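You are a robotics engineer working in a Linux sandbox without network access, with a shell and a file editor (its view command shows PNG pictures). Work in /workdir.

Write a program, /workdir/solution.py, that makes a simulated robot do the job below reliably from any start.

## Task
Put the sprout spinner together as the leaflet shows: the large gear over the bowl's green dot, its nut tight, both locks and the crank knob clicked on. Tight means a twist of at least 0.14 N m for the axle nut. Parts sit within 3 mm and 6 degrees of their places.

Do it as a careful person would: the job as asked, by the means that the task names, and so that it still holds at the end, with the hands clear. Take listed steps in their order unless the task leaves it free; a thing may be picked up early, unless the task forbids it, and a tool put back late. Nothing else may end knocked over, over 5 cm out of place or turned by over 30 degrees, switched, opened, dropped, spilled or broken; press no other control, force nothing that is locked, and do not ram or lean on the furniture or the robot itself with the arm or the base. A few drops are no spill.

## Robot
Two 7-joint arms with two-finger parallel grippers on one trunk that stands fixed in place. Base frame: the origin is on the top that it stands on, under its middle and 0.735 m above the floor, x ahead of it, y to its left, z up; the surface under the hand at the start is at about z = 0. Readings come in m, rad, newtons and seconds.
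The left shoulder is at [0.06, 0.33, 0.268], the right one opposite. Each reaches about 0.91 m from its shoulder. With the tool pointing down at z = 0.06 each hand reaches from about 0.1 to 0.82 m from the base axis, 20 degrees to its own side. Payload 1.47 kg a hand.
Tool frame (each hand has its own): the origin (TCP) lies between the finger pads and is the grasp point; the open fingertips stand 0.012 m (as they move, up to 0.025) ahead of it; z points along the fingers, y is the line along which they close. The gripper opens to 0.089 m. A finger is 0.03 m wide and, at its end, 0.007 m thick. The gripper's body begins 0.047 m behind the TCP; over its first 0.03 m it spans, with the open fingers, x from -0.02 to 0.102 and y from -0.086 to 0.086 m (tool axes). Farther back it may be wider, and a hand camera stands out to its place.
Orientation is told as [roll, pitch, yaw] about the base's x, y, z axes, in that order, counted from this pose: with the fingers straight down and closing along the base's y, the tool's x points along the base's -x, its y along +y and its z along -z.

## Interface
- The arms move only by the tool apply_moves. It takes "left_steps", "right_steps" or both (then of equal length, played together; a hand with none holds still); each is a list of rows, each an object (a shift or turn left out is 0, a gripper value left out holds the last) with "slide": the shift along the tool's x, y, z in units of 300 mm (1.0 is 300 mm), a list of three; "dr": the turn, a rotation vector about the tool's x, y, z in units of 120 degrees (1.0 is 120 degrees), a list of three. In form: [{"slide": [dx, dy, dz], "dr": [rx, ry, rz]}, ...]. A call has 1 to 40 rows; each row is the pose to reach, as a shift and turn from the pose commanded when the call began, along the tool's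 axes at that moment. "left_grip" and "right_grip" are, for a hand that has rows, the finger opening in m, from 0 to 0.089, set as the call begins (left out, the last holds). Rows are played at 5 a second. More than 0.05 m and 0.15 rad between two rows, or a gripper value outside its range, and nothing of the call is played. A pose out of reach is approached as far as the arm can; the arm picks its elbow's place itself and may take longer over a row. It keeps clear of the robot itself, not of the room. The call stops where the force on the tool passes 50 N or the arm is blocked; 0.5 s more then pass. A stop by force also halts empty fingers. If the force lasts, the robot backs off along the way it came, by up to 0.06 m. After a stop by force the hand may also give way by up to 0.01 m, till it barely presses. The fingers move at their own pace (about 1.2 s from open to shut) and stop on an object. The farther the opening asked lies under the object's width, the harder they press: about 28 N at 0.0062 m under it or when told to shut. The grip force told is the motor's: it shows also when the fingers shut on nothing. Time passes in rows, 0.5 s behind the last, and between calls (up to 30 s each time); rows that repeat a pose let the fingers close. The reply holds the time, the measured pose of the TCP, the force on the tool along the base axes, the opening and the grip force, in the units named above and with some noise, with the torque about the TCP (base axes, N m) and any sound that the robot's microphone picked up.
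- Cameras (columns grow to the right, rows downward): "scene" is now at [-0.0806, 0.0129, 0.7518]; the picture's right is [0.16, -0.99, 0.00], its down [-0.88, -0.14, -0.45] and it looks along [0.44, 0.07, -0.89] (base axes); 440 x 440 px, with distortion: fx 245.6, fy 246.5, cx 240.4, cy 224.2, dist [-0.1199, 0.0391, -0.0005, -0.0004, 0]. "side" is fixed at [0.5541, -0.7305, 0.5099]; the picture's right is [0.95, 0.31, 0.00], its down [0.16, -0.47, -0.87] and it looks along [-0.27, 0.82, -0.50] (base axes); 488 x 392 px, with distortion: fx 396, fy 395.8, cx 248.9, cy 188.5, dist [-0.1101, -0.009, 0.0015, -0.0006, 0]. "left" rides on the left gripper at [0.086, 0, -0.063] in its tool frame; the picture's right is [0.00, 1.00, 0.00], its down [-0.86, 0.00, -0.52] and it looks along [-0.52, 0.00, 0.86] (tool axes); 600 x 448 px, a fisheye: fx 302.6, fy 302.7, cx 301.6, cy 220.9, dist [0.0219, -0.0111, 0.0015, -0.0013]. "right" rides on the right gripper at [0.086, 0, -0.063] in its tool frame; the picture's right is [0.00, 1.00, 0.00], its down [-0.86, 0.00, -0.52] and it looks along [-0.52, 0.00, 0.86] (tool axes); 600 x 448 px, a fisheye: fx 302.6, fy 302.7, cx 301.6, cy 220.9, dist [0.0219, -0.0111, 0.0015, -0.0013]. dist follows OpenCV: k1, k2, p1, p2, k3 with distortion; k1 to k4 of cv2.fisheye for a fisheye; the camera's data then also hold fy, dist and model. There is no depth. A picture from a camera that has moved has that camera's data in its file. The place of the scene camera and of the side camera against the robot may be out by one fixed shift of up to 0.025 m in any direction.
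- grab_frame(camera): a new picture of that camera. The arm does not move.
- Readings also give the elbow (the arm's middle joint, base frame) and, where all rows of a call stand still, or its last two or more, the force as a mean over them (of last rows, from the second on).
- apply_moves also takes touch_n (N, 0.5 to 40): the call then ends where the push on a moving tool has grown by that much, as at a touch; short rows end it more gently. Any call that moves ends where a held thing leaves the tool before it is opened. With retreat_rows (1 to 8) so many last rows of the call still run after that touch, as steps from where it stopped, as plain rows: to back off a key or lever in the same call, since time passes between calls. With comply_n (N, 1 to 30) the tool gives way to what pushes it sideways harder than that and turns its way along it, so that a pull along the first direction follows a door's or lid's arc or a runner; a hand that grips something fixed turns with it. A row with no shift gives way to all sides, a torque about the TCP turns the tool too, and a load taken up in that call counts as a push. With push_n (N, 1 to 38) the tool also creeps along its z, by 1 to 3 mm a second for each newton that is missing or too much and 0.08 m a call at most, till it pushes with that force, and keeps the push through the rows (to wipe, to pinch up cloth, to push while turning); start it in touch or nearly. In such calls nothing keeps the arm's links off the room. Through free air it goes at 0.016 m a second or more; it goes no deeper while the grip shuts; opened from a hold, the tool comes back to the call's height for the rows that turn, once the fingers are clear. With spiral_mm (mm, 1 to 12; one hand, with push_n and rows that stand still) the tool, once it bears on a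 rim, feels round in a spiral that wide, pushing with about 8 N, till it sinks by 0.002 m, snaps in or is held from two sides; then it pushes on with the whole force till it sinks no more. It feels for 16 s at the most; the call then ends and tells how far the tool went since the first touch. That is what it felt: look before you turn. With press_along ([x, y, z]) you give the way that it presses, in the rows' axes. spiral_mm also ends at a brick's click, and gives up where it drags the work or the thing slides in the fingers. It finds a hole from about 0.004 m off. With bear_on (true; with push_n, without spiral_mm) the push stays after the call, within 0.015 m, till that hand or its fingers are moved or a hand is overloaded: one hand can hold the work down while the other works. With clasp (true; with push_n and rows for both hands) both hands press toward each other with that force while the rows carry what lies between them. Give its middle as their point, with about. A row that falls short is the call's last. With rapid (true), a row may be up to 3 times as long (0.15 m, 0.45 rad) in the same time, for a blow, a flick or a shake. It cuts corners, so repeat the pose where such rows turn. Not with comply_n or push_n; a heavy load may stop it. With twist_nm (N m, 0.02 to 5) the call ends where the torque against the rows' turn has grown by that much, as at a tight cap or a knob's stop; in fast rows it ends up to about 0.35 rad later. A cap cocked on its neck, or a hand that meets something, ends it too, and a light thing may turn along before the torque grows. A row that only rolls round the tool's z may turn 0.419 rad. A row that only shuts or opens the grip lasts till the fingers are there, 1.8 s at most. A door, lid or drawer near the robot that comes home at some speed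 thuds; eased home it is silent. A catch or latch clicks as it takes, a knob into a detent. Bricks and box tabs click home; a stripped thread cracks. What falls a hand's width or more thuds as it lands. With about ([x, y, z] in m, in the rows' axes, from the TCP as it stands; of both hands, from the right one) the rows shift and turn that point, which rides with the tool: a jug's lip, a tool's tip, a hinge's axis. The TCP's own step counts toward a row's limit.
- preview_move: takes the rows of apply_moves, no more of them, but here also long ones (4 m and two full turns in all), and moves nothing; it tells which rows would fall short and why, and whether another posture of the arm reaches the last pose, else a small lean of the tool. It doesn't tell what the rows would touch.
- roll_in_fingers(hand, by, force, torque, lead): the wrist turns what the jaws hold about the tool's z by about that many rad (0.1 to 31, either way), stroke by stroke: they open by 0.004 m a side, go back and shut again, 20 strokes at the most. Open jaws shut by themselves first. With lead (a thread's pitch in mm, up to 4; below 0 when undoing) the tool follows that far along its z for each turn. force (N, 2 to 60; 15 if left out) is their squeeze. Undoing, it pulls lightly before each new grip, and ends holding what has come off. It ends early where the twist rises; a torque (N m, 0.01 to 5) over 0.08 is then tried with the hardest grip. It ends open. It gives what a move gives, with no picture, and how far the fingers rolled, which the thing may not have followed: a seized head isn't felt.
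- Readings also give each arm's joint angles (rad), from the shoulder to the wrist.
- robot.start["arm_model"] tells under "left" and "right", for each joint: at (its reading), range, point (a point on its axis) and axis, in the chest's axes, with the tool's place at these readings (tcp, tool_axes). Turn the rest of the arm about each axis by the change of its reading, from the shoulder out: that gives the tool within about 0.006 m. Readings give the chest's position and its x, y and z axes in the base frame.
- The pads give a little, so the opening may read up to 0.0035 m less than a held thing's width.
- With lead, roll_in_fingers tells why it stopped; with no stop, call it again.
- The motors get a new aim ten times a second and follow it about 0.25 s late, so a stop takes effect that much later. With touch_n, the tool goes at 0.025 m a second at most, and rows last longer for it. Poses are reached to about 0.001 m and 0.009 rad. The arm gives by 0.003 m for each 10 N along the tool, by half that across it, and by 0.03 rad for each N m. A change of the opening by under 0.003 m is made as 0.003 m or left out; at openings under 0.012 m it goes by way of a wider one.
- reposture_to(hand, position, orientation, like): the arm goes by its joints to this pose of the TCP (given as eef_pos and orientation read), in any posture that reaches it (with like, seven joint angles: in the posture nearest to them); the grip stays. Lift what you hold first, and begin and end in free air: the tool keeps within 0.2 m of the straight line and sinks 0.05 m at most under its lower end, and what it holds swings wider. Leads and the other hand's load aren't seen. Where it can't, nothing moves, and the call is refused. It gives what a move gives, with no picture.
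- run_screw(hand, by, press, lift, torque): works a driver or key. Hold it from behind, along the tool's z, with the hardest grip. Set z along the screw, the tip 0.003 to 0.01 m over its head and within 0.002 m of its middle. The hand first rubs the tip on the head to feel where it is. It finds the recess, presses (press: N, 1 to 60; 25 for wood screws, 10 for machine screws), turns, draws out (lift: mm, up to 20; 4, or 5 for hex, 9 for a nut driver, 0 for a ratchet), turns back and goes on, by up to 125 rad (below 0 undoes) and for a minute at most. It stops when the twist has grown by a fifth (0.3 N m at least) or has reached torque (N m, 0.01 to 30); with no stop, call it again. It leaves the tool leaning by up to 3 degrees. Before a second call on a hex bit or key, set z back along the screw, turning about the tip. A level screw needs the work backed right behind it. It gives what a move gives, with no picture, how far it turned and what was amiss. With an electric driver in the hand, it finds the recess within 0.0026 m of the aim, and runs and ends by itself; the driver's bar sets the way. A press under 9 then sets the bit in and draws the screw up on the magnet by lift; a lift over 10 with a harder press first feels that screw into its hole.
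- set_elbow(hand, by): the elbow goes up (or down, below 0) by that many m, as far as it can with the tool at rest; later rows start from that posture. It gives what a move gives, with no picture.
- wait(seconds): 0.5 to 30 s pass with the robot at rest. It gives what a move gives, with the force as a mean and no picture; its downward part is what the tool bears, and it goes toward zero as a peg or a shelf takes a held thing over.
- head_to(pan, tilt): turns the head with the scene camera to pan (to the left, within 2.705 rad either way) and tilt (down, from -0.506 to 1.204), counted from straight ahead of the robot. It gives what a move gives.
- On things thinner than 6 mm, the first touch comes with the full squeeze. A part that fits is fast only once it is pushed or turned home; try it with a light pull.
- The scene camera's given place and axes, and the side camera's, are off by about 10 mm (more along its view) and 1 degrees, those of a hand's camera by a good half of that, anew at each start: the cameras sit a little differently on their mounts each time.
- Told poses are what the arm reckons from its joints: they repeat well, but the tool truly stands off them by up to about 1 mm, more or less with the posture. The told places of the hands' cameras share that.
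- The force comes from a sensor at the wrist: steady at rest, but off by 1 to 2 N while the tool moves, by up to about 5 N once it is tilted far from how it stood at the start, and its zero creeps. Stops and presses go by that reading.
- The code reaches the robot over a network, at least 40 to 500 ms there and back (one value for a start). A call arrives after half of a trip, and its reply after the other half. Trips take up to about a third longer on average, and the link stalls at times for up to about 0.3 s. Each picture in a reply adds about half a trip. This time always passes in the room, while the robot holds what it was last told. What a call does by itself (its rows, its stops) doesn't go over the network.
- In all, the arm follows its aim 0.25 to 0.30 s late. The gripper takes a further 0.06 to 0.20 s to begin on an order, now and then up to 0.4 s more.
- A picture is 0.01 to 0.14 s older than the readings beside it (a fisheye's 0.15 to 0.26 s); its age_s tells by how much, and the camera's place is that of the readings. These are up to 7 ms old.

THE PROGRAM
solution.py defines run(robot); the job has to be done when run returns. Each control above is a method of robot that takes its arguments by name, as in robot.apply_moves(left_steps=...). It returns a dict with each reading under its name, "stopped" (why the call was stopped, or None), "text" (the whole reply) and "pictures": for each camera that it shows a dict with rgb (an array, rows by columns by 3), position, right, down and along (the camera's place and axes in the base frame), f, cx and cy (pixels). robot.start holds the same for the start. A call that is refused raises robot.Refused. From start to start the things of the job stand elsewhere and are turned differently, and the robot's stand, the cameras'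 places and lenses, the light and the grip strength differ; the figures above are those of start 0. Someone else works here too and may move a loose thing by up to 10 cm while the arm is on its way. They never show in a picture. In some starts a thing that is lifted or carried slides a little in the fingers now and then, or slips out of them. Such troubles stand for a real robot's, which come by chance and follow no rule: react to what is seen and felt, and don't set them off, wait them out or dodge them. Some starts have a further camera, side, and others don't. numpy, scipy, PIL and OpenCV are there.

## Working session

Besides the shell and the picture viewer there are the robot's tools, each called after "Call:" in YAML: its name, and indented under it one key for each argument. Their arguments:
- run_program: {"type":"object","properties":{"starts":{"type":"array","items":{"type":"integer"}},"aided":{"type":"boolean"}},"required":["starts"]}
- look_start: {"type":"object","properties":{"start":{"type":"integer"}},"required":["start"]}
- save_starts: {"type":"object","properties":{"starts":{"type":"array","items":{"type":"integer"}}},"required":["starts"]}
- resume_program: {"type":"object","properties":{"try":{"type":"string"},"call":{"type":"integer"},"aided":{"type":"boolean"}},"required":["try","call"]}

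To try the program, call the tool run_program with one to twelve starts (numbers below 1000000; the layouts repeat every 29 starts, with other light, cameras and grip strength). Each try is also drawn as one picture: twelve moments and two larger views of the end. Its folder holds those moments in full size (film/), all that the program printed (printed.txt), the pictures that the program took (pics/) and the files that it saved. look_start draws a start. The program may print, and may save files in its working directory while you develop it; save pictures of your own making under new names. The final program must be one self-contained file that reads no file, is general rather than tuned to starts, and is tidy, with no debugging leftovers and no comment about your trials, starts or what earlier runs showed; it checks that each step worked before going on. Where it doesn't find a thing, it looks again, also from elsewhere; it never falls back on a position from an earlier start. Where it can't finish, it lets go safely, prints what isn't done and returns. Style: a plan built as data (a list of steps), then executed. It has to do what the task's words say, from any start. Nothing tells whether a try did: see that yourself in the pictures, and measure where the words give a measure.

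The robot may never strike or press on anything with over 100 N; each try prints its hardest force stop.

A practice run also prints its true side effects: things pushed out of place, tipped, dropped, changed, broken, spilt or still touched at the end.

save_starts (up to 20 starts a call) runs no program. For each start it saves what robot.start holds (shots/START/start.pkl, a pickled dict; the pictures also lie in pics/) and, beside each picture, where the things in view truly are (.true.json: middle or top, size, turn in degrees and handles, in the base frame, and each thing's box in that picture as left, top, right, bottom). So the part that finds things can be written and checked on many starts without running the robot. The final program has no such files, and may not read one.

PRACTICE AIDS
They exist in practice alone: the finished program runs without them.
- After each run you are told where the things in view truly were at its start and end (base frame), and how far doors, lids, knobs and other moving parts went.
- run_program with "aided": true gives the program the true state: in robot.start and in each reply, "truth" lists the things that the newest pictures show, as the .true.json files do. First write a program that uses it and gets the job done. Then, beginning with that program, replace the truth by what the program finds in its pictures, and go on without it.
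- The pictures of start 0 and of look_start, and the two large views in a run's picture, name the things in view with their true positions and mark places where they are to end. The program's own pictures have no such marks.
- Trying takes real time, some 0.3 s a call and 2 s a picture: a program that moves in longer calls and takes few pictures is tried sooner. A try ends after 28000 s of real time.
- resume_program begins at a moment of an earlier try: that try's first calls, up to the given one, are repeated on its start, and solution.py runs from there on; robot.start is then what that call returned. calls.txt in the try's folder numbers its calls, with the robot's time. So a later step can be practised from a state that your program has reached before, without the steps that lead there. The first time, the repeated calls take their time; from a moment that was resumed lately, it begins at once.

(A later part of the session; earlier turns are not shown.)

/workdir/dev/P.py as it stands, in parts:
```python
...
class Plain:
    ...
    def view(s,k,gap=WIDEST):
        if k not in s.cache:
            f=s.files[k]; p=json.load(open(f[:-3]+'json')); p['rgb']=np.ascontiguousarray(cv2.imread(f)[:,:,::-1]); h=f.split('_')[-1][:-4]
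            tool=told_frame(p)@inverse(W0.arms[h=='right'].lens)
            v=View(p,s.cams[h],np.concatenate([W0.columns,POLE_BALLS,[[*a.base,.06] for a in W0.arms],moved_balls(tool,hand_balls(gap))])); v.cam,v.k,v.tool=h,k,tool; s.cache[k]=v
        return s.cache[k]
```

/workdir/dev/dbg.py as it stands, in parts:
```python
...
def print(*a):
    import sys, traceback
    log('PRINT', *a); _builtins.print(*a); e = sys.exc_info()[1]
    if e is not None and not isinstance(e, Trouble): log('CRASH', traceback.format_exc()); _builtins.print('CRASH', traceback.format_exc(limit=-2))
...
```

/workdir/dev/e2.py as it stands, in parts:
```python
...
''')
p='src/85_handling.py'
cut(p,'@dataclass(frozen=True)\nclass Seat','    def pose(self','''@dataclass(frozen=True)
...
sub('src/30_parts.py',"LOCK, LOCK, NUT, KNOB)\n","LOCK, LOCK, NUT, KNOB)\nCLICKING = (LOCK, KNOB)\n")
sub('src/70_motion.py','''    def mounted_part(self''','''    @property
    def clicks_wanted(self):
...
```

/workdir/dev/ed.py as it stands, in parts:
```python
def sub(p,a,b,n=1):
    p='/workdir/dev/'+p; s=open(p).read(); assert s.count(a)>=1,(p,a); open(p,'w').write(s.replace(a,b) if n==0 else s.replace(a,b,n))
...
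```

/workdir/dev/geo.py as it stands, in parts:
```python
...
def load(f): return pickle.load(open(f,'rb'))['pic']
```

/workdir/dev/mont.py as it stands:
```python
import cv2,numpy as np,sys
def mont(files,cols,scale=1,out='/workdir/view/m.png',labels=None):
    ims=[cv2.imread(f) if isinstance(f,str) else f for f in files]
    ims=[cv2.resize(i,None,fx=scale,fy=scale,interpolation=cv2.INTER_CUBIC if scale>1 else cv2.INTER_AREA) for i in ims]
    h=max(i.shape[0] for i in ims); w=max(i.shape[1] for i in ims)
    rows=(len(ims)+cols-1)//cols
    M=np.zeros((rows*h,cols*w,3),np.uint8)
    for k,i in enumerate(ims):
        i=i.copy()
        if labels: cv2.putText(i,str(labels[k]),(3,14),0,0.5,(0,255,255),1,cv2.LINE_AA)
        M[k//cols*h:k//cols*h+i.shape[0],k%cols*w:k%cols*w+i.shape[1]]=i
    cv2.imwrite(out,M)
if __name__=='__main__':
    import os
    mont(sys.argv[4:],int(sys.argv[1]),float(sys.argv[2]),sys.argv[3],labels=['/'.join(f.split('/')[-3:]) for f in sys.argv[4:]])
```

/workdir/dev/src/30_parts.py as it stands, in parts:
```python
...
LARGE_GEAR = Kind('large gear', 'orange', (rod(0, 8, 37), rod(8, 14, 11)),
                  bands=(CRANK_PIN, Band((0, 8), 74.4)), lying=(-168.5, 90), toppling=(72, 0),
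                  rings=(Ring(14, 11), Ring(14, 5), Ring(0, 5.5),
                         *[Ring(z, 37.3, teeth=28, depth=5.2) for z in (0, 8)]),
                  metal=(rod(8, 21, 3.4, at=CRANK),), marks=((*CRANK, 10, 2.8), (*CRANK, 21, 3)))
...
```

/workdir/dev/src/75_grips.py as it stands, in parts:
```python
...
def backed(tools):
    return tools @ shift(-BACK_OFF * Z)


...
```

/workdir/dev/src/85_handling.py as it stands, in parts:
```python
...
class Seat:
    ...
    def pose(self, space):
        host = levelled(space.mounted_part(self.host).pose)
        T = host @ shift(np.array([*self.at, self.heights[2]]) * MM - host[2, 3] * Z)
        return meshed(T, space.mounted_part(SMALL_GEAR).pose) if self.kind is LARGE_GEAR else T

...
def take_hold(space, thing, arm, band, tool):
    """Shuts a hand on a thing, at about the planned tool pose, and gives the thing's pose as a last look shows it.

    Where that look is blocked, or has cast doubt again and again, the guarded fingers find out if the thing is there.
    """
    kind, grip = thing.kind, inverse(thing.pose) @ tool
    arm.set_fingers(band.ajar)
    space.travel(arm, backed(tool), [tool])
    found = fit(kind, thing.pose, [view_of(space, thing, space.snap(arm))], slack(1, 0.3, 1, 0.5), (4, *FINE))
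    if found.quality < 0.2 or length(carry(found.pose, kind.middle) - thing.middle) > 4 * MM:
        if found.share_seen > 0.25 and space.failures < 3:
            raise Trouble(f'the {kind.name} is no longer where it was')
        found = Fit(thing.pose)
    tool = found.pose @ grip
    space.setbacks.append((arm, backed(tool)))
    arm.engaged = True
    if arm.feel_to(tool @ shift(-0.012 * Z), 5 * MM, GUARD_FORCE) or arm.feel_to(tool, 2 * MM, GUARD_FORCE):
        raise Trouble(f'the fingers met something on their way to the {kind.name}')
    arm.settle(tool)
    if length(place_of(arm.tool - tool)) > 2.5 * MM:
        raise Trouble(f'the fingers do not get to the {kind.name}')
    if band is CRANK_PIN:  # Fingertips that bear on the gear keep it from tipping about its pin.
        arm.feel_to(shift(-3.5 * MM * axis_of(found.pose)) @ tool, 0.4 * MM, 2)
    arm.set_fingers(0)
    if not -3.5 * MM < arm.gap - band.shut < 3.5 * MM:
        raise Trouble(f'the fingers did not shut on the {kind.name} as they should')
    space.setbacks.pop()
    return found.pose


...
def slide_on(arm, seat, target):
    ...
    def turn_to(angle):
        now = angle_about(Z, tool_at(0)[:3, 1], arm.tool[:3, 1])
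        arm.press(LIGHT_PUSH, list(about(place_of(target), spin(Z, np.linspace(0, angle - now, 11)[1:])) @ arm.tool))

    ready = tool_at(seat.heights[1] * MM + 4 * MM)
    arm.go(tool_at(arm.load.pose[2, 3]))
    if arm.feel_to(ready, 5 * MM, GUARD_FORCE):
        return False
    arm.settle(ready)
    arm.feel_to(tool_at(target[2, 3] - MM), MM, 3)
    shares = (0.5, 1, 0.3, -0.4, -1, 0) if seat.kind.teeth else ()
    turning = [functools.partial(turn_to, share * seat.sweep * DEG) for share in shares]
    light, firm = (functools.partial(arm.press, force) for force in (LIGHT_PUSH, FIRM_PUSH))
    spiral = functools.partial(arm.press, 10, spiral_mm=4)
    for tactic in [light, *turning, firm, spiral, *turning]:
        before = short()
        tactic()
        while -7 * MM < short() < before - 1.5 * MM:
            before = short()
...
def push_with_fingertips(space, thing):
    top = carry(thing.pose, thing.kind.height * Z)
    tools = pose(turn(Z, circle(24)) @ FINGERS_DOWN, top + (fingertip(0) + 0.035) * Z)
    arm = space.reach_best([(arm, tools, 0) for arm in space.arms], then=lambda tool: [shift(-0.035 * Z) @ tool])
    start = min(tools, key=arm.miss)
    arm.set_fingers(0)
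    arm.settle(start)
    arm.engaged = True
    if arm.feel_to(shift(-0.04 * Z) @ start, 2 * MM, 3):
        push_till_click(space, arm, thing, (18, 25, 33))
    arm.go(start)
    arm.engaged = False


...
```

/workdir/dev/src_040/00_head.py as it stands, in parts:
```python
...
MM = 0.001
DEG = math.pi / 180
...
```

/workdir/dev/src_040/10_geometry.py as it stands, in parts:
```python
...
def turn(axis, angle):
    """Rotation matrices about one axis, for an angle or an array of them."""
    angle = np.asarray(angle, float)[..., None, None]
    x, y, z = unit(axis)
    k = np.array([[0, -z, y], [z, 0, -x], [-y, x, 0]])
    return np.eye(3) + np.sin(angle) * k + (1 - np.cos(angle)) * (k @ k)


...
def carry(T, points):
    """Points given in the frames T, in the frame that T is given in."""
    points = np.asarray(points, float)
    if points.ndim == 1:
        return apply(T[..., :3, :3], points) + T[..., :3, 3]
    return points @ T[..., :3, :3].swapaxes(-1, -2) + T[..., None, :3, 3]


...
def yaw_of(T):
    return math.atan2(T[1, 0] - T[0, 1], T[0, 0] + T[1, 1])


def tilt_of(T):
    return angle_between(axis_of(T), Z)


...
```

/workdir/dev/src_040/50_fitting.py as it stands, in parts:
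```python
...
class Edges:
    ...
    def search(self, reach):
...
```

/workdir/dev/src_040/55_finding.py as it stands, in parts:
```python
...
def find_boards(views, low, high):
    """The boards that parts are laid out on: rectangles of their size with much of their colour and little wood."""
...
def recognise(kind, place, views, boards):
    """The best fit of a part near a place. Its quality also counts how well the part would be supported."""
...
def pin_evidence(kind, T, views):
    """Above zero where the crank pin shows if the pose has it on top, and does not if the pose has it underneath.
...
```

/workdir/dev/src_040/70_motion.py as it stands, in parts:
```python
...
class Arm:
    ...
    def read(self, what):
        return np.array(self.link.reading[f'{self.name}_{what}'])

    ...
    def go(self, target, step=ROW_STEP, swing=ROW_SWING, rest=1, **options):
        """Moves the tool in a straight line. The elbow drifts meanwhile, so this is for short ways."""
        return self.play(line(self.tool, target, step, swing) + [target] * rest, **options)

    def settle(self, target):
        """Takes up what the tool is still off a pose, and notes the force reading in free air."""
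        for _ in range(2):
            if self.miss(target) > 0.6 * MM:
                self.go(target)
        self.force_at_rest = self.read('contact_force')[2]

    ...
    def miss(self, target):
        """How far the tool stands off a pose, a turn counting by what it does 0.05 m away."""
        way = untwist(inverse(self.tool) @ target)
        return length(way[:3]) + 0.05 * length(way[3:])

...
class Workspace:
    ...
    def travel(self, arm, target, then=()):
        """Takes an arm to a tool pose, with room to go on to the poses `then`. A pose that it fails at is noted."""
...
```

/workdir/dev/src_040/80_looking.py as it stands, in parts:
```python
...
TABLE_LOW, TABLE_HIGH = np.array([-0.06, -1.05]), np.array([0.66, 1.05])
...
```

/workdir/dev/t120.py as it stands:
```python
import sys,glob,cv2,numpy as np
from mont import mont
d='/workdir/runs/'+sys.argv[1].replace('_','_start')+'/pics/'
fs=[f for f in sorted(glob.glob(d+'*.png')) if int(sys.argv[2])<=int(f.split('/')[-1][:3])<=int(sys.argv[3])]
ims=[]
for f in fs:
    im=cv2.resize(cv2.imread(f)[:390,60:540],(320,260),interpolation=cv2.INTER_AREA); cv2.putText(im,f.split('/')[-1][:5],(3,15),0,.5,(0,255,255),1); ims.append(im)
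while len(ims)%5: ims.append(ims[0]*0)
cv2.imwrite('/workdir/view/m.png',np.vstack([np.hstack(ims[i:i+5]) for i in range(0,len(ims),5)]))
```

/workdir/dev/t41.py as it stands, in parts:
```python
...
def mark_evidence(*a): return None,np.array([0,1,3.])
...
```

```bash
cd /workdir; grep -n "PRINT" runs/041_start213/log.txt; python - <<'E'
L=open('/workdir/runs/041_start213/log.txt').read().split('\n')
for i,l in enumerate(L):
    if l.startswith('PRINT') and 'together' not in l:
        print('\n'.join(x[:250] for x in L[i-26:i+1] if 'travel' not in x)); print('......'); print('\n'.join(x[:200] for x in L[i:i+60] if x.startswith('< ')and 'travel' not in x)); print('=========')
E
```

```text
299:PRINT click the first lock on: the fingers met something on their way to the lock
517:PRINT large gear onto the axle: the large gear does not lift freely
776:PRINT The spinner is put together.
  #160 t=277.8 w=544 repost {'hand': 'right'} p[338.7, -308.1, 166.8] F[2.0, 0.9, 0.2] M[-0.1, 0.22, 0.16] gap 88.3 q[-0.14, -0.19, 0.0, 2.43, 0.27, 1.38, -2.71]
  #161 snap right locate
> best_nearby lock
< best_nearby cpu 0.6 q 0.53 lock mid[307.3, -282.2, 10.0] tilt 0.0 yaw -5.4 ERR[0.3, 0.8, -0.0] ttilt 0 tyaw -43.0
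  #162 t=281.0 w=551 repost {'hand': 'right'} p[274.0, -541.9, 359.8] F[-0.1, -0.3, 0.2] M[0.07, -0.03, 0.0] gap 88.3 q[-0.72, -0.59, -0.04, 2.2, -0.02, 1.54, -2.68]
  #163 t=283.0 w=555 repost {'hand': 'left'} p[317.9, -281.6, 178.8] F[0.3, -0.1, -0.3] M[-0.01, 0.04, 0.03] gap 88.8 q[1.07, 0.93, 0.04, 0.8, 0.2, 1.54, 1.08]
  #164 t=284.9 w=557 repost {'hand': 'left'} p[318.7, -281.7, 78.2] F[0.3, 0.5, -0.1] M[-0.08, 0.05, 0.05] gap 88.8 q[1.06, 0.97, 0.04, 1.0, 0.21, 1.3, 1.03]
  #165 snap left locate
> best_nearby lock
< best_nearby cpu 1.3 q 0.58 lock mid[307.6, -282.2, 10.0] tilt 0.0 yaw -13.5 ERR[0.6, 0.8, -0.0] ttilt 0 tyaw -43.0
> tell_ends_apart lock
< locate cpu 5.0 lock mid[307.6, -282.2, 10.0] tilt 0.0 yaw -13.5 ERR[0.6, 0.8, -0.0] ttilt 0 tyaw -43.0
> next_move lock
< next_move cpu 1.9 right a-15 u7 d2.5 t15 SEAT
> pick_up lock right
> take_hold lock right
  #166 t=290.6 w=568 apply_ {'right_steps': 1, 'right_grip': 0.03} p[272.6, -542.8, 360.2] F[0.2, -0.1, 0.2] M[0.03, 0.02, 0.01] gap 30.0 q[-0.72, -0.59, -0.05, 2.2, -0.03, 1.54, -2.68]
  #167 t=292.5 w=571 repost {'hand': 'left'} p[318.9, -280.3, 178.8] F[0.0, 0.2, 0.0] M[-0.06, 0.0, 0.05] gap 88.8 q[1.06, 0.92, 0.05, 0.8, 0.2, 1.54, 1.08]
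  #168 t=295.3 w=574 repost {'hand': 'left'} p[423.9, 119.7, 359.8] F[0.5, 0.3, 0.2] M[-0.05, 0.08, 0.02] gap 88.8 q[0.51, -0.2, 0.01, 1.87, 0.0, 1.46, 1.03]
  #169 t=297.9 w=577 repost {'hand': 'right'} p[355.9, -422.0, 221.7] F[0.4, -0.1, 0.5] M[0.03, 0.05, 0.02] gap 30.4 q[-0.35, -0.46, -0.02, 2.48, 0.1, 1.22, -1.04]
  #170 t=300.5 w=580 repost {'hand': 'right'} p[319.9, -293.5, 95.5] F[1.3, 0.3, 0.2] M[-0.03, 0.16, 0.06] gap 30.4 q[0.0, -0.34, 0.01, 2.78, 0.23, 0.9, 0.61]
  #171 snap right take_hold
  #172 t=303.7 w=585 apply_ {'right_steps': 12, 'touch_n': 6} p[310.5, -285.3, 44.5] F[0.7, 0.1, 0.2] M[0.0, 0.09, 0.03] gap 30.0 q[0.04, -0.19, 0.02, 2.84, 0.31, 0.7, 0.55]
  #173 t=305.6 w=588 apply_ {'right_steps': 8, 'touch_n': 6} p[309.8, -283.3, 37.7] F[0.4, 0.3, 0.7] M[-0.02, 0.09, 0.03] gap 30.4 q[0.05, -0.17, 0.02, 2.85, 0.32, 0.66, 0.55] stopped in row 7 (right hand): the force on the tool changed by as much as
< take_hold TROUBLE the fingers met something on their way to the lock
< pick_up TROUBLE the fingers met something on their way to the lock
PRINT click the first lock on: the fingers met something on their way to the lock
......
< best_nearby cpu 0.2 q 0.60 lock mid[308.2, -282.4, 10.0] tilt 0.0 yaw -1.1 ERR[1.2, 0.6, -0.0] ttilt 0 tyaw -43.0
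< best_nearby cpu 0.4 q 0.62 lock mid[308.2, -282.2, 10.0] tilt 0.0 yaw -16.4 ERR[1.2, 0.8, -0.0] ttilt 0 tyaw -43.0
< locate cpu 1.3 lock mid[308.2, -282.2, 10.0] tilt 0.0 yaw -16.4 ERR[1.2, 0.8, -0.0] ttilt 0 tyaw -43.0
< next_move cpu 0.8 right a15 u-7 d2.5 t15 SEAT
< pick_up cpu 0.2 q 0.51 seen 1.00 lock mid[307.6, -282.5, 59.8] tilt 0.2 yaw -16.4 ERR[0.6, 0.5, 49.8] ttilt 0 tyaw -43.0
< check_hold q 0.58 seen 0.50 far 0.61 change [0.0, -0.0, 0.4, 0.0, 0.0, 0.0] lock mid[306.8, -176.2, 135.5] tilt 0.0 yaw 21.6 ERR[-0.2, 0.8, 0.5] ttilt 0 tyaw -5.0
< check_spinner cpu 0.0 True q 0.74 seen 0.88 lid mid[293.9, -85.6, 99.9] tilt 0.1 yaw -81.7 ERR[0.9, 0.4, -0.1] ttilt 0 tyaw -82.0
< slide_on cpu 0.1 True short -0.5 off [0.9, 0.5]
=========
  #297 t=531.8 w=957 repost {'hand': 'right'} p[179.2, -497.0, 90.5] F[0.4, 0.0, 0.1] M[0.02, 0.03, 0.02] gap 88.3 q[-0.9, -0.49, -0.0, 2.9, -0.06, 1.0, -0.17]
  #298 snap right locate
> best_nearby large gear
< best_nearby cpu 2.7 q 0.50 large gear mid[158.2, -480.7, 11.4] tilt 10.1 yaw 103.8 ERR[-0.5, 0.3, -2.2] ttilt 10 tyaw 104.0
> tell_ends_apart large gear
< locate cpu 4.5 large gear mid[158.2, -480.7, 11.4] tilt 10.1 yaw 103.8 ERR[-0.5, 0.3, -2.2] ttilt 10 tyaw 104.0
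> next_move large gear
< next_move cpu 5.5 right a45 u-11 d3.0 t35 SEAT
> pick_up large gear right
> take_hold large gear right
  #299 t=542.2 w=974 apply_ {'right_steps': 1, 'right_grip': 0.0111} p[179.1, -497.0, 90.4] F[0.4, 0.1, 0.2] M[0.0, 0.03, 0.02] gap 11.2 q[-0.9, -0.49, -0.0, 2.9, -0.06, 1.0, -0.17]
  #300 t=546.4 w=978 repost {'hand': 'right'} p[191.3, -442.9, 94.9] F[0.2, 0.2, -0.1] M[-0.02, -0.01, 0.02] gap 11.2 q[-0.31, -0.37, 0.02, 2.85, -0.34, 1.21, 2.84]
  #301 snap right take_hold
  #302 t=550.3 w=982 apply_ {'right_steps': 12, 'touch_n': 6} p[162.3, -455.3, 51.6] F[0.1, 0.2, -0.1] M[-0.02, -0.02, 0.02] gap 11.2 q[-0.38, -0.3, -0.02, 2.96, -0.47, 1.02, 2.88]
  #303 t=552.3 w=984 apply_ {'right_steps': 7, 'touch_n': 6} p[155.2, -455.7, 42.9] F[0.3, 0.5, 2.4] M[-0.01, -0.02, -0.01] gap 11.2 q[-0.4, -0.28, -0.03, 2.99, -0.49, 0.98, 2.88]
  #304 t=553.2 w=985 apply_ {'right_steps': 2} p[155.3, -456.3, 42.7] F[-0.2, 1.3, 3.5] M[0.0, 0.02, 0.01] gap 11.2 q[-0.4, -0.28, -0.03, 2.99, -0.49, 0.98, 2.88]
  #305 t=554.2 w=986 apply_ {'right_steps': 2} p[155.5, -456.3, 42.6] F[-0.1, 0.9, 6.9] M[-0.08, 0.0, 0.02] gap 11.2 q[-0.4, -0.27, -0.03, 2.98, -0.49, 0.98, 2.88]
  #306 t=555.4 w=988 apply_ {'right_steps': 12, 'touch_n': 2} p[155.5, -456.8, 42.7] F[0.3, 1.8, 3.5] M[-0.05, 0.0, 0.05] gap 11.2 q[-0.4, -0.27, -0.03, 2.98, -0.49, 0.98, 2.88] stopped in row 3 (right hand): the force on the tool changed by as much 
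  #307 t=556.7 w=990 apply_ {'right_steps': 1, 'right_grip': 0.0} p[155.0, -456.7, 42.5] F[0.0, 1.5, 3.2] M[-0.05, -0.02, 0.03] gap 6.9 q[-0.4, -0.27, -0.03, 2.98, -0.49, 0.98, 2.88]
  #308 t=557.9 w=991 apply_ {'right_steps': 3, 'touch_n': 12} p[153.7, -456.4, 49.7] F[0.5, -0.1, -0.8] M[0.02, 0.07, -0.02] gap 6.9 q[-0.4, -0.31, -0.03, 2.98, -0.48, 1.01, 2.86]
  #309 t=559.5 w=994 apply_ {'right_steps': 5, 'touch_n': 20} p[155.8, -457.2, 42.9] F[0.2, 0.0, -0.3] M[-0.03, 0.03, 0.02] gap 6.9 q[-0.4, -0.28, -0.03, 2.98, -0.49, 0.98, 2.88]
> let_go right
  #310 t=560.5 w=995 apply_ {'right_steps': 1, 'right_grip': 0.0111} p[155.7, -457.2, 42.8] F[0.0, 0.2, -0.6] M[-0.02, 0.01, 0.02] gap 10.8 q[-0.4, -0.28, -0.03, 2.98, -0.49, 0.98, 2.88]
  #311 t=563.9 w=1003 apply_ {'right_steps': 14, 'touch_n': 12} p[191.6, -445.8, 96.2] F[0.2, 0.3, -0.7] M[-0.04, 0.04, 0.03] gap 10.8 q[-0.32, -0.38, 0.02, 2.85, -0.35, 1.21, 2.83]
  #312 t=565.7 w=1005 apply_ {'right_steps': 1, 'right_grip': 0.0888} p[191.6, -445.8, 96.0] F[0.1, 0.3, -0.8] M[-0.04, 0.04, 0.03] gap 88.8 q[-0.33, -0.38, 0.02, 2.85, -0.35, 1.21, 2.83]
< pick_up TROUBLE the large gear does not lift freely
PRINT large gear onto the axle: the large gear does not lift freely
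......
< best_nearby cpu 1.6 q 0.22 large gear mid[160.0, -484.1, 12.2] tilt 11.3 yaw 105.7 ERR[0.4, -1.0, -1.4] ttilt 10 tyaw 105.0
< best_nearby cpu 2.8 q 0.49 large gear mid[159.7, -484.0, 11.9] tilt 10.4 yaw 105.7 ERR[0.1, -1.0, -1.6] ttilt 10 tyaw 105.0
< locate cpu 4.8 large gear mid[159.7, -484.0, 11.9] tilt 10.4 yaw 105.7 ERR[0.1, -1.0, -1.6] ttilt 10 tyaw 105.0
< next_move cpu 1.3 right a45 u-11 d3.0 t35 SEAT
< pick_up cpu 0.2 q 0.59 seen 0.92 large gear mid[160.5, -484.7, 61.6] tilt 10.1 yaw 105.8 ERR[0.9, -1.7, 48.1] ttilt 10 tyaw 105.0
< check_hold q 0.28 seen 0.58 far 0.29 change [-1.1, -0.7, 0.8, 0.1, 0.0, 1.1] large gear mid[247.6, -94.5, 142.9] tilt 0.2 yaw 90.1 ERR[-0.4, 0.5, -0.6] ttilt 0 tyaw 90.0
< check_spinner cpu 0.0 True q 0.78 seen 0.20 lid mid[293.3, -86.2, 100.0] tilt 0.0 yaw -81.4 ERR[0.3, -0.2, 0.0] ttilt 0 tyaw -82.0
< slide_on cpu 0.1 True short -0.9 off [0.3, 0.0]
< inspect cpu 0.9 large gear mid[246.3, -93.3, 97.0] tilt 0.0 yaw 88.6 ERR[-0.7, 0.7, 0.5] ttilt 0 tyaw 89.0
=========
```

```bash
cd /workdir/dev; cat > e1.py <<'E'
from ed import *
sub('src/70_motion.py', '''        """Takes up what the tool is still off a pose, and notes the force reading in free air."""
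        for _ in range(2):
            if self.miss(target) > 0.6 * MM:
                self.go(target)
        self.force_at_rest''', '''        """Takes up what the tool is still off a pose."""
        for _ in range(2):
            if self.miss(target) > 0.6 * MM:
                self.go(target)

    def tare(self):
        """Notes the force reading while the hand touches nothing."""
        self.force_at_rest''')
sub('src/85_handling.py', '''    space.travel(arm, backed(tool), [tool])
''', '''    space.travel(arm, backed(tool), [tool])
    arm.tare()
''')
sub('src/85_handling.py', '''    arm.settle(ready)
''', '''    arm.settle(ready)
    arm.tare()
''')
sub('src/85_handling.py', '''    arm.settle(start)
''', '''    arm.settle(start)
    arm.tare()
''')
E
python e1.py; grep -n "force_at_rest\|\.settle(\|tare" src/*.py
python - <<'E'
import glob,re,numpy as np
# how far the force at the backed pose differs from that after lifting, in the debug runs
d=[]
for f in glob.glob('/workdir/runs/03[8]_start*/log.txt')+glob.glob('/workdir/runs/041_start*/log.txt'):
    L=open(f).read().split('\n')
    for i,l in enumerate(L):
        if re.match(r'  #\d+ snap \w+ take_hold',l):
            F=lambda x: eval(re.search(r' F(\[.*?\])',x)[1])[2]
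            pre=[x for x in L[:i] if ' F[' in x][-1]
            j=next((k for k in range(i,min(i+25,len(L))) if L[k].startswith('< pick_up')),None)
            if j and 'cpu' in L[j]:
                post=[x for x in L[i:j] if ' F[' in x][-2:]
                d.append((F(pre)-F(post[0]),F(pre)-F(post[1])))
d=np.array(d); print(len(d),np.percentile(d,[0,5,50,95,100],axis=0).round(1))
E
cat ../runs/040_start214/printed.txt ../runs/040_start216/printed.txt; python - <<'E'
import json,glob,numpy as np
for n,(x,y) in ((214,(0.139,-0.109)),):
  for f in sorted(glob.glob(f'/workdir/runs/040_start{n}/pics/*.json')):
    p=json.load(open(f))
    if np.hypot(p['position'][0]-x,p['position'][1]-y)<0.16 and p['position'][2]<0.22: print(f.split('/')[-1], np.round(p['position'],3), np.round(p['along'],2))
E
```

```text
src/70_motion.py:68:        self.engaged, self.force_at_rest, self.dead_ends = False, 0.0, []
src/70_motion.py:124:    def tare(self):
src/70_motion.py:126:        self.force_at_rest = self.read('contact_force')[2]
src/70_motion.py:135:        return self.play(poses or [self.tool] * 6, push_n=float(np.clip(force + self.force_at_rest, 1, 38)),
src/85_handling.py:54:    arm.tare()
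src/85_handling.py:65:    arm.settle(tool)
src/85_handling.py:86:        if snagged or arm.force_at_rest - arm.read('contact_force')[2] > HEAVIEST_PART:
src/85_handling.py:285:    arm.settle(ready)
src/85_handling.py:286:    arm.tare()
src/85_handling.py:326:    arm.settle(start)
src/85_handling.py:327:    arm.tare()
136 [[-0.6 -0.5]
 [-0.2 -0.2]
 [ 0.3  0.3]
 [ 1.2  1.1]
 [ 1.5  1.9]]
large gear onto the axle: the fingers did not shut on the large gear as they should
large gear onto the axle: the fingers did not shut on the large gear as they should
The spinner is put together.
screw the nut tight: the fingers did not shut on the nut as they should
The spinner is put together.
145_left.json [ 0.271 -0.075  0.159] [ 0.56 -0.47 -0.69]
299_left.json [ 0.141 -0.109  0.182] [ 0. -0. -1.]
303_right.json [ 0.265 -0.11   0.128] [-0.73  0.   -0.69]
306_right.json [ 0.159 -0.012  0.164] [-0.   -0.61 -0.79]
319_left.json [ 0.136 -0.108  0.184] [ 0.01 -0.   -1.  ]
322_right.json [ 0.261 -0.109  0.13 ] [-0.73 -0.   -0.69]
326_left.json [ 0.128 -0.159  0.191] [ 0.19  0.27 -0.94]
340_left.json [ 0.137 -0.108  0.184] [-0. -0. -1.]
345_right.json [ 0.261 -0.109  0.13 ] [-0.73  0.   -0.69]
350_left.json [ 0.103 -0.133  0.195] [ 0.16 -0.   -0.99]
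417_right.json [ 0.239 -0.164  0.176] [-0.    0.27 -0.96]
424_right.json [ 0.259 -0.137  0.172] [-0.14  0.23 -0.96]
427_left.json [ 0.253 -0.021  0.158] [-0.09 -0.51 -0.86]
430_left.json [ 0.264 -0.018  0.172] [-0.15 -0.5  -0.86]
458_left.json [ 0.122 -0.171  0.166] [ 0.  0. -1.]
462_right.json [ 0.226 -0.132  0.116] [-0.69 -0.25 -0.68]
468_left.json [ 0.125 -0.167  0.188] [ 0.01  0.01 -1.  ]
```

```bash
cd /workdir/dev; python t120.py 040_214 299 366
```

```text
(no output)
```

View /workdir/view/m.png

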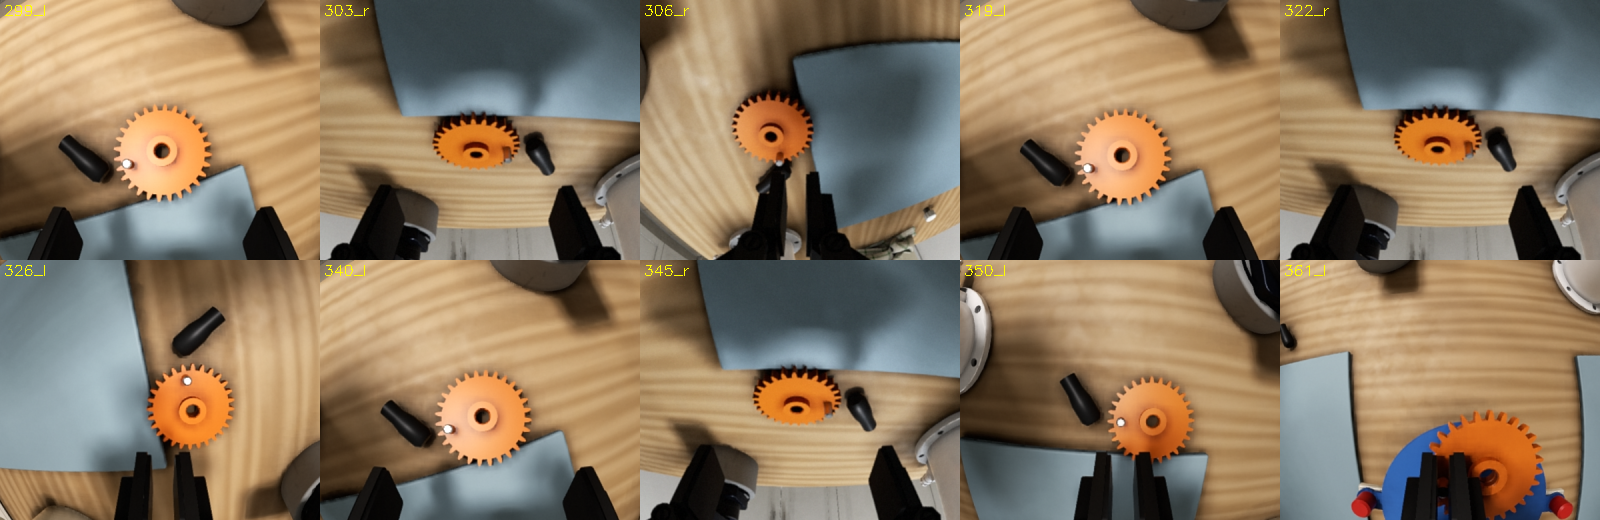

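```bash
cd /workdir/dev; sed -n 96,195p src/55_finding.py; cat > t181.py <<'E'
from P import *
p=Plain('040_214',pose(turn(Z,-98*DEG),np.array([0.348,0.083,0])))
boards=find_boards(p.survey,TABLE_LOW,TABLE_HIGH)
for ks in ((299,),(299,303),(319,),(319,322),(340,),(340,345)):
    vs=[p.view(k) for k in ks]
    f=recognise(LARGE_GEAR,np.array([0.139,-0.109,0.012]),vs,boards)
    Ts,ev=mark_evidence(LARGE_GEAR,f.pose,vs)
    o=np.argsort(-ev)[:4]
    print(ks,'q %.2f'%f.quality,carry(f.pose,LARGE_GEAR.middle).round(4),'tilt %.0f yaw %.0f'%(tilt_of(f.pose)/DEG,yaw_of(f.pose)/DEG),[(round(yaw_of(Ts[i])/DEG),round(ev[i],2)) for i in o],'pin ev',pin_evidence(LARGE_GEAR,f.pose,vs))
E
python t181.py
```

```text
def coverage(kind, T, view):
    """The share of a part's outline that is filled with its colour."""
    shape = view.silhouette(kind.solids, T) * view.seen
    return (view.colour(kind.colour) * shape).sum() / (shape.sum() + 30)


def refine(kind, T, views, leeway, rough=True):
    """A close fit from a rough or a near one, with the part turned the right way about its axis."""
    if kind.eared and rough:
        T = turned_to_ears(kind, T, views)
    if kind is not LARGE_GEAR:
        T = fit(kind, T, views, leeway, (8, 6, 4) if rough and not kind.small else (4, 4)).pose
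    if kind.teeth:
        T = scan(kind, T @ spin(Z, circle(5) / kind.teeth), views, 0.8 * MM, 3)
    found = fit(kind, T, views, leeway, (3, *FINE))
    if kind.marks:
        found.pose = turned_to_marks(kind, found.pose, views)
    found.quality *= 0.5 + 0.5 * ramp(max(coverage(kind, found.pose, view) for view in views), 0.2, 0.6)
    found.quality *= ramp(found.share_seen, 0.1, 0.6)
    return found


def rough_poses(kind, place, views, boards):
    """The likeliest poses of a part near a place, for each way in which it might lie, and whether it leans."""
    step = (1.2 if kind.small else 2.5) * MM

    def best(tilts, azimuths, ground):
        return scan(kind, [resting_pose(kind, attitude(tilt * DEG, azimuth), place, ground)
                           for tilt in tilts for azimuth in azimuths], views, step)

    if kind is BOWL:
        yield best([0], [0], 0), False
        return
    by_edge = abs(board_distance(boards, place)) < kind.extent + 0.012
    for ground in (0, BOARD_TOP) if by_edge else (ground_at(boards, place),):
        level = [best([tilt], [0], ground) for tilt in (0, 180)]
        for tilt in kind.lying:
            lying = best([tilt], circle(24), ground)
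            level += [lying, best([tilt], [angle_about(Z, -X, axis_of(lying))], ground)]
        yield from itertools.product(level, (False, True))
    if by_edge and kind.small:
        yield from ((best(tilts, circle(12), 0), True) for tilts in ((25, 45), (135, 155), (75,), (105,)))
    elif by_edge:
        away = circle(24)[np.argmax(board_distance(boards, place + 0.01 * heading(circle(24))))]
        yield from ((best([math.degrees(BOARD_TOP / (span * kind.radius))], [away], 0), True) for span in (1.1, 1.7))


def recognise(kind, place, views, boards):
    """The best fit of a part near a place. Its quality also counts how well the part would be supported."""
    fits = []
    for guess, leaning in rough_poses(kind, place, views, boards):
        fits.append(refine(kind, guess, views, slack(3, 3 * leaning, 10 * leaning, 10)))
        fits[-1].quality *= (1 - 0.12 * leaning) * (1 - 0.4 * implausibility(kind, fits[-1].pose, boards))
    return max(fits, key=lambda found: found.quality)


def recognise_aloft(kind, centre, views):
    """The best fit of a part that may lie in any way in or on the spinner, from two views or more."""
    seen = [sighting for height in np.arange(0.04, 0.135, 0.006)
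            for sighting in sightings(kind, views, centre - 0.12, centre + 0.12, height)[:1]]
    seen.sort(key=lambda sighting: -sighting[0])
    places = [place for _, place in (seen[:2] if kind.small else seen[:8:3])]
    tilts = [0, 45, 135, 180, *kind.lying] if kind.small else [0, 12, 25, 40]
    guesses = [scan(kind, [shift(place) @ pose(attitude(tilt * DEG, azimuth)) @ shift(-kind.middle)
                           for azimuth in circle(16 if tilt % 180 else 1)], views, (1.2 if kind.small else 2.5) * MM)
               for place in places for tilt in tilts]
    return max([refine(kind, guess, views, slack(3, 5, 12, 10)) for guess in guesses] + [Fit(pose())],
               key=lambda found: found.quality)


def hole_evidence(kind, T, views):
    """Above zero where the ends in view show the bore at the part's foot, below zero where at its top."""
    evidence = 0
    for view, (end, outward) in itertools.product(views, ((0, -1), (kind.height, 1))):
        facing = outward * unit(carry(inverse(T), view.eye) - end * Z)[2]
        rings = [carry(T, end * Z + radius * heading(circle(16))) for radius in (1.5 * MM, 3 * MM, 6.3 * MM)]
        if facing > 0.45 and view.sees(rings[2]).all():
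            light = np.log(sample(view.smooth, view.project(np.array(rings)))[..., 0] + 8)
            darker = np.median(light[2]) - np.percentile(light[:2], 30)
            evidence -= outward * facing * np.clip(darker / 0.25 - 1, -1, 1)
    return evidence


def turned_over(kind, T):
    """The pose with the part end for end in about the same outline, which is that of its teeth if it has any."""
    middle = Z * np.mean(kind.solids[0].z) * MM if kind.teeth else kind.middle
    return T @ about(middle, spin(X, math.pi))


def pin_evidence(kind, T, views):
    """Above zero where the crank pin shows if the pose has it on top, and does not if the pose has it underneath.

    A gear that stands on its teeth needs no such test, since its hub is then part of its outline.
    """
    if abs(T[2, 2]) < 0.5:
        return 1
    *foot, radius = np.array(kind.marks[0]) * MM
    spots = carry((T if T[2, 2] > 0 else turned_over(kind, T)) @ spin(Z, circle(kind.teeth)), foot)
    evidence = [sum(spot_evidence(view, kind.colour, spot, radius) for view in views) for spot in spots]
    return np.sign(T[2, 2]) * ((max(evidence) - np.median(evidence)) / 0.42 - 1)
left 5 0.6680128215610326 [-1.045 -6.126 18.749  1.06   0.438 -1.403]
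right 5 0.6602227297972614 [ 3.451  1.835  0.676 -5.923 -2.473  4.16 ]
(299,) q 0.26 [ 0.138 -0.108  0.011] tilt 9 yaw -88 [(-88, np.float32(0.87)), (-75, np.float32(0.54)), (79, np.float32(0.37)), (92, np.float32(0.36))] pin ev -0.19356471300125122
(299, 303) q 0.53 [ 0.138 -0.108  0.012] tilt 9 yaw -11 [(-11, np.float32(2.04)), (-88, np.float32(1.98)), (2, np.float32(1.96)), (-75, np.float32(1.65))] pin ev 0.9004406929016113
(319,) q 0.26 [ 0.138 -0.108  0.011] tilt 8 yaw -88 [(-88, np.float32(0.97)), (79, np.float32(0.53)), (92, np.float32(0.51)), (66, np.float32(0.5))] pin ev -0.1402496099472046
(319, 322) q 0.53 [ 0.138 -0.108  0.011] tilt 9 yaw -88 [(-88, np.float32(2.27)), (-11, np.float32(1.9)), (-75, np.float32(1.67)), (2, np.float32(1.66))] pin ev 1.3428270816802979
(340,) q 0.25 [ 0.138 -0.108  0.011] tilt 8 yaw -88 [(-88, np.float32(0.88)), (79, np.float32(0.5)), (92, np.float32(0.49)), (105, np.float32(0.48))] pin ev -0.2635355591773987
(340, 345) q 0.52 [ 0.138 -0.108  0.011] tilt 9 yaw -88 [(-88, np.float32(2.16)), (-11, np.float32(1.84)), (2, np.float32(1.71)), (-75, np.float32(1.55))] pin ev 1.269010305404663
```

```bash
cd /workdir/dev; grep -n "def spot_evidence" -A45 src/5*.py | cut -d- -f3- | head -70; ls t1[0-9]*.py | tail -30; grep -l "mark_evidence" t*.py; cat E.py | head -50
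```

```text
src/50_fitting.py:161:def spot_evidence(view, colour, centre, radius):
    """How much a spot stands out from most of what lies round it, the more so if it is a gap in the given colour."""
    rings = np.array([0.35, 1.9])[:, None, None] * heading(circle(12))[:, :2]
    rings = view.project(centre) + rings * radius * view.scale(centre)
    (inner, outer), (gap, around) = sample(view.smooth, rings), sample(view.colour(colour), rings)
    contrast = np.percentile(length(np.log((inner.mean(0) + 20) / (outer + 20))), 35)
    return view.sees(centre)[0] * (contrast + (1 - gap.mean()) * np.percentile(around, 35))


def mark_evidence(kind, T, views):
    """The turns of a part that look alike but for its marks, and how well the marks show for each."""
    options = T @ spin(Z, circle(kind.teeth or 2))
    return options, np.array([sum(spot_evidence(view, kind.colour, carry(option, mark[:3]), mark[3])
                                  for view in views for mark in np.array(kind.marks) * MM) for option in options])


def turned_to_marks(kind, T, views):
    """The pose turned to where its marks show best or, if they are underneath, to where they have most room."""
    options, evidence = mark_evidence(kind, T, views)
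    heights = carry(options, np.array(kind.marks[0][:3]) * MM)[:, 2]
    return options[(evidence if T[2, 2] > 0 else heights).argmax()]


def turned_to_ears(kind, T, views):
    """The pose turned to where the part's colour juts out beyond its rim, on two opposite sides if both show."""
    points, jutting = carry(T, 0.093 * heading(circle(180)) + Z * kind.rings[0].z * MM), 0
    for view in views:
        colour, seen = (sample(image, view.project(points)) for image in (view.colour(kind.colour), view.seen))
        beside = (np.roll(colour * seen, 7) + np.roll(colour * seen, -7)) / 2
        jutting += seen * (colour * (1.5 - beside) - 0.5)
    return T @ spin(Z, circle(180)[ndimage.gaussian_filter1d(jutting + np.roll(jutting, 90), 2, mode='wrap').argmax()])
t14.py
t140.py
t141.py
t142.py
t15.py
t150.py
t151.py
t152.py
t153.py
t154.py
t155.py
t156.py
t157.py
t158.py
t159.py
t16.py
t160.py
t161.py
t17.py
t170.py
t171.py
t172.py
t173.py
t174.py
t175.py
t176.py
t18.py
t180.py
t181.py
t19.py
t121.py
t181.py
t40.py
t41.py
"""Replay of runs made with dbg.py."""
from D import *
import re as _re
BY={k.name:k for k in PARTS}
TN={'bowl': 'spinner bowl', 'basket': 'spinner basket', 'drive disc': 'drive disc', 'lid': 'spinner lid', 'small gear': 'small gear','large gear': 'large gear', 'lock': 'lid lock', 'nut': 'axle nut', 'knob': 'black crank knob'}
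class Try:
    def __init__(s,name):
        d=s.dir=glob.glob('/workdir/runs/'+name.replace('_','_start'))[0]; s.name=name
        s.st=pickle.load(open(d+'/start.pkl' if os.path.exists(d+'/start.pkl') else f'/workdir/shots/{name.split("_")[1]}/start.pkl','rb'))
        s.w=w=Workspace(FakeRobot(s.st)); s.arms={a.name:a for a in w.arms}; s.log=open(d+'/log.txt').read(); s.cache={}
        s.calls=[(int(n),c,t.strip()) for n,c,t in _re.findall(r'#(\d+) snap (\w+) ?(.*)',s.log)]
        for h,a in s.arms.items(): View(s.st['pictures'][h],a.camera,w.start_balls).learn_cast(WORK_STRIP)
        for h,m in _re.findall(r'> calibrate (?:bowl )?(\w+)(?:(?!> calibrate).)*?< calibrate cpu \S+ (\[.*?\])',s.log,_re.S): s.arms[h].camera.mount=twist(np.array(eval(m))/1000)
        o=_re.findall(r'< calibrate_cameras cpu \S+ (\[.*?\])',s.log)
        if o: w.arms[0].camera.offset=np.array(eval(o[-1]))/1000; w.arms[1].camera.offset=-w.arms[0].camera.offset
        s.survey=s.views('photograph_table')[:5]
        for v in s.survey: v.learn_cast(WORK_STRIP)
        w.overview=s.survey
    def view(s,k):
        if k not in s.cache:
            x=pickle.load(open(f'{s.dir}/v{k:04d}.pkl','rb')); s.w.link.reading=x['read']; a=s.arms[x['cam']]; v=View(x['pic'],a.camera,s.w.robot_balls())
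            v.truth,v.tag,v.cam,v.k,v.tool,v.state=x['truth'],x['tag'],x['cam'],k,a.tool,x.get('state'); s.cache[k]=v
        return s.cache[k]
    def views(s,tag,cam=None): return [s.view(k) for k,c,t in s.calls if t.startswith(tag) and cam in (None,c)]
    def restore(s,v):
        """Puts the workspace into the state that it had when the view was taken."""
        st=v.state; w=s.w; w.parts=[Thing(BY[k],T) for k,T in st['parts']]; w.mounted=[w.parts[i] for i in st['mounted']]
        w.boards=[Thing(Kind('board','board',(rod(0,10,.5,core=c),)),T) for c,T in st['boards']]
        w.link.reading=pickle.load(open(f'{s.dir}/v{v.k:04d}.pkl','rb'))['read']
        for t,f in zip(w.parts,st.get('fallen',[])): t.fallen=f
        for a,(i,h) in zip(w.arms,st['loads']): a.load,a.hold=(w.parts[i] if i is not None else None),h; a.band=a.load and a.load.kind.bands[0]
        return w
def true_of(v,kind,near=np.zeros(3)):
    c=[t for t in v.truth or [] if t['name']==TN[kind.name]]; return min(c,key=lambda t:length(t['centre']-near)) if c else None
def true_pose(v,kind,near=np.zeros(3)):
    t=true_of(v,kind,near); return pose(turn(Z,t['yaw']*DEG),[*t['centre'][:2],t['foot_top_z'][0]])
def cmap(v,name): return cv2.cvtColor(np.uint8(255*v.colour(name)*(.5+.5*v.seen)),cv2.COLOR_GRAY2BGR)
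class _U(pickle.Unpickler):
    def persistent_load(s,i): return FakeRobot(None) if i=='robot' else next(k for k in (*PARTS,POLE,FLANGE,BOARD) if k.name==i)
    def find_class(s,m,n): return globals()[n] if n in ('Workspace','Link','Arm','Chain','Camera','Thing','Kind','Solid','Room','View','Band') else super().find_class(m,n)
def load_step(name,i):
    w=_U(open(glob.glob('/workdir/runs/'+name.replace('_','_start'))[0]+f'/step{i}.pkl','rb')).load()
    w.failures=0; w.room.rough=False; w.keep_out=np.array([[*a.base[:2],z,.084] for a in w.arms for z in np.linspace(.054,.268,7)]); [(setattr(a,'dead_ends',[]),setattr(a,'engaged',False)) for a in w.arms]; w.room.field=(ndimage.distance_transform_edt((w.room.heights[...,None]<=np.arange(0,TALLEST+.2,CELL))&(w.room.within_walls(.04)[...,None]|(np.arange(0,TALLEST+.2,CELL)<TALLEST)))-.5)*CELL
    return w
def calls(name):
    f=open(glob.glob('/workdir/runs/'+name.replace('_','_start'))[0]+'/calls.pkl','rb'); o={}
    while True:
        try: x=pickle.load(f); o[x[0]]=x[1:]
        except EOFError: return o
```

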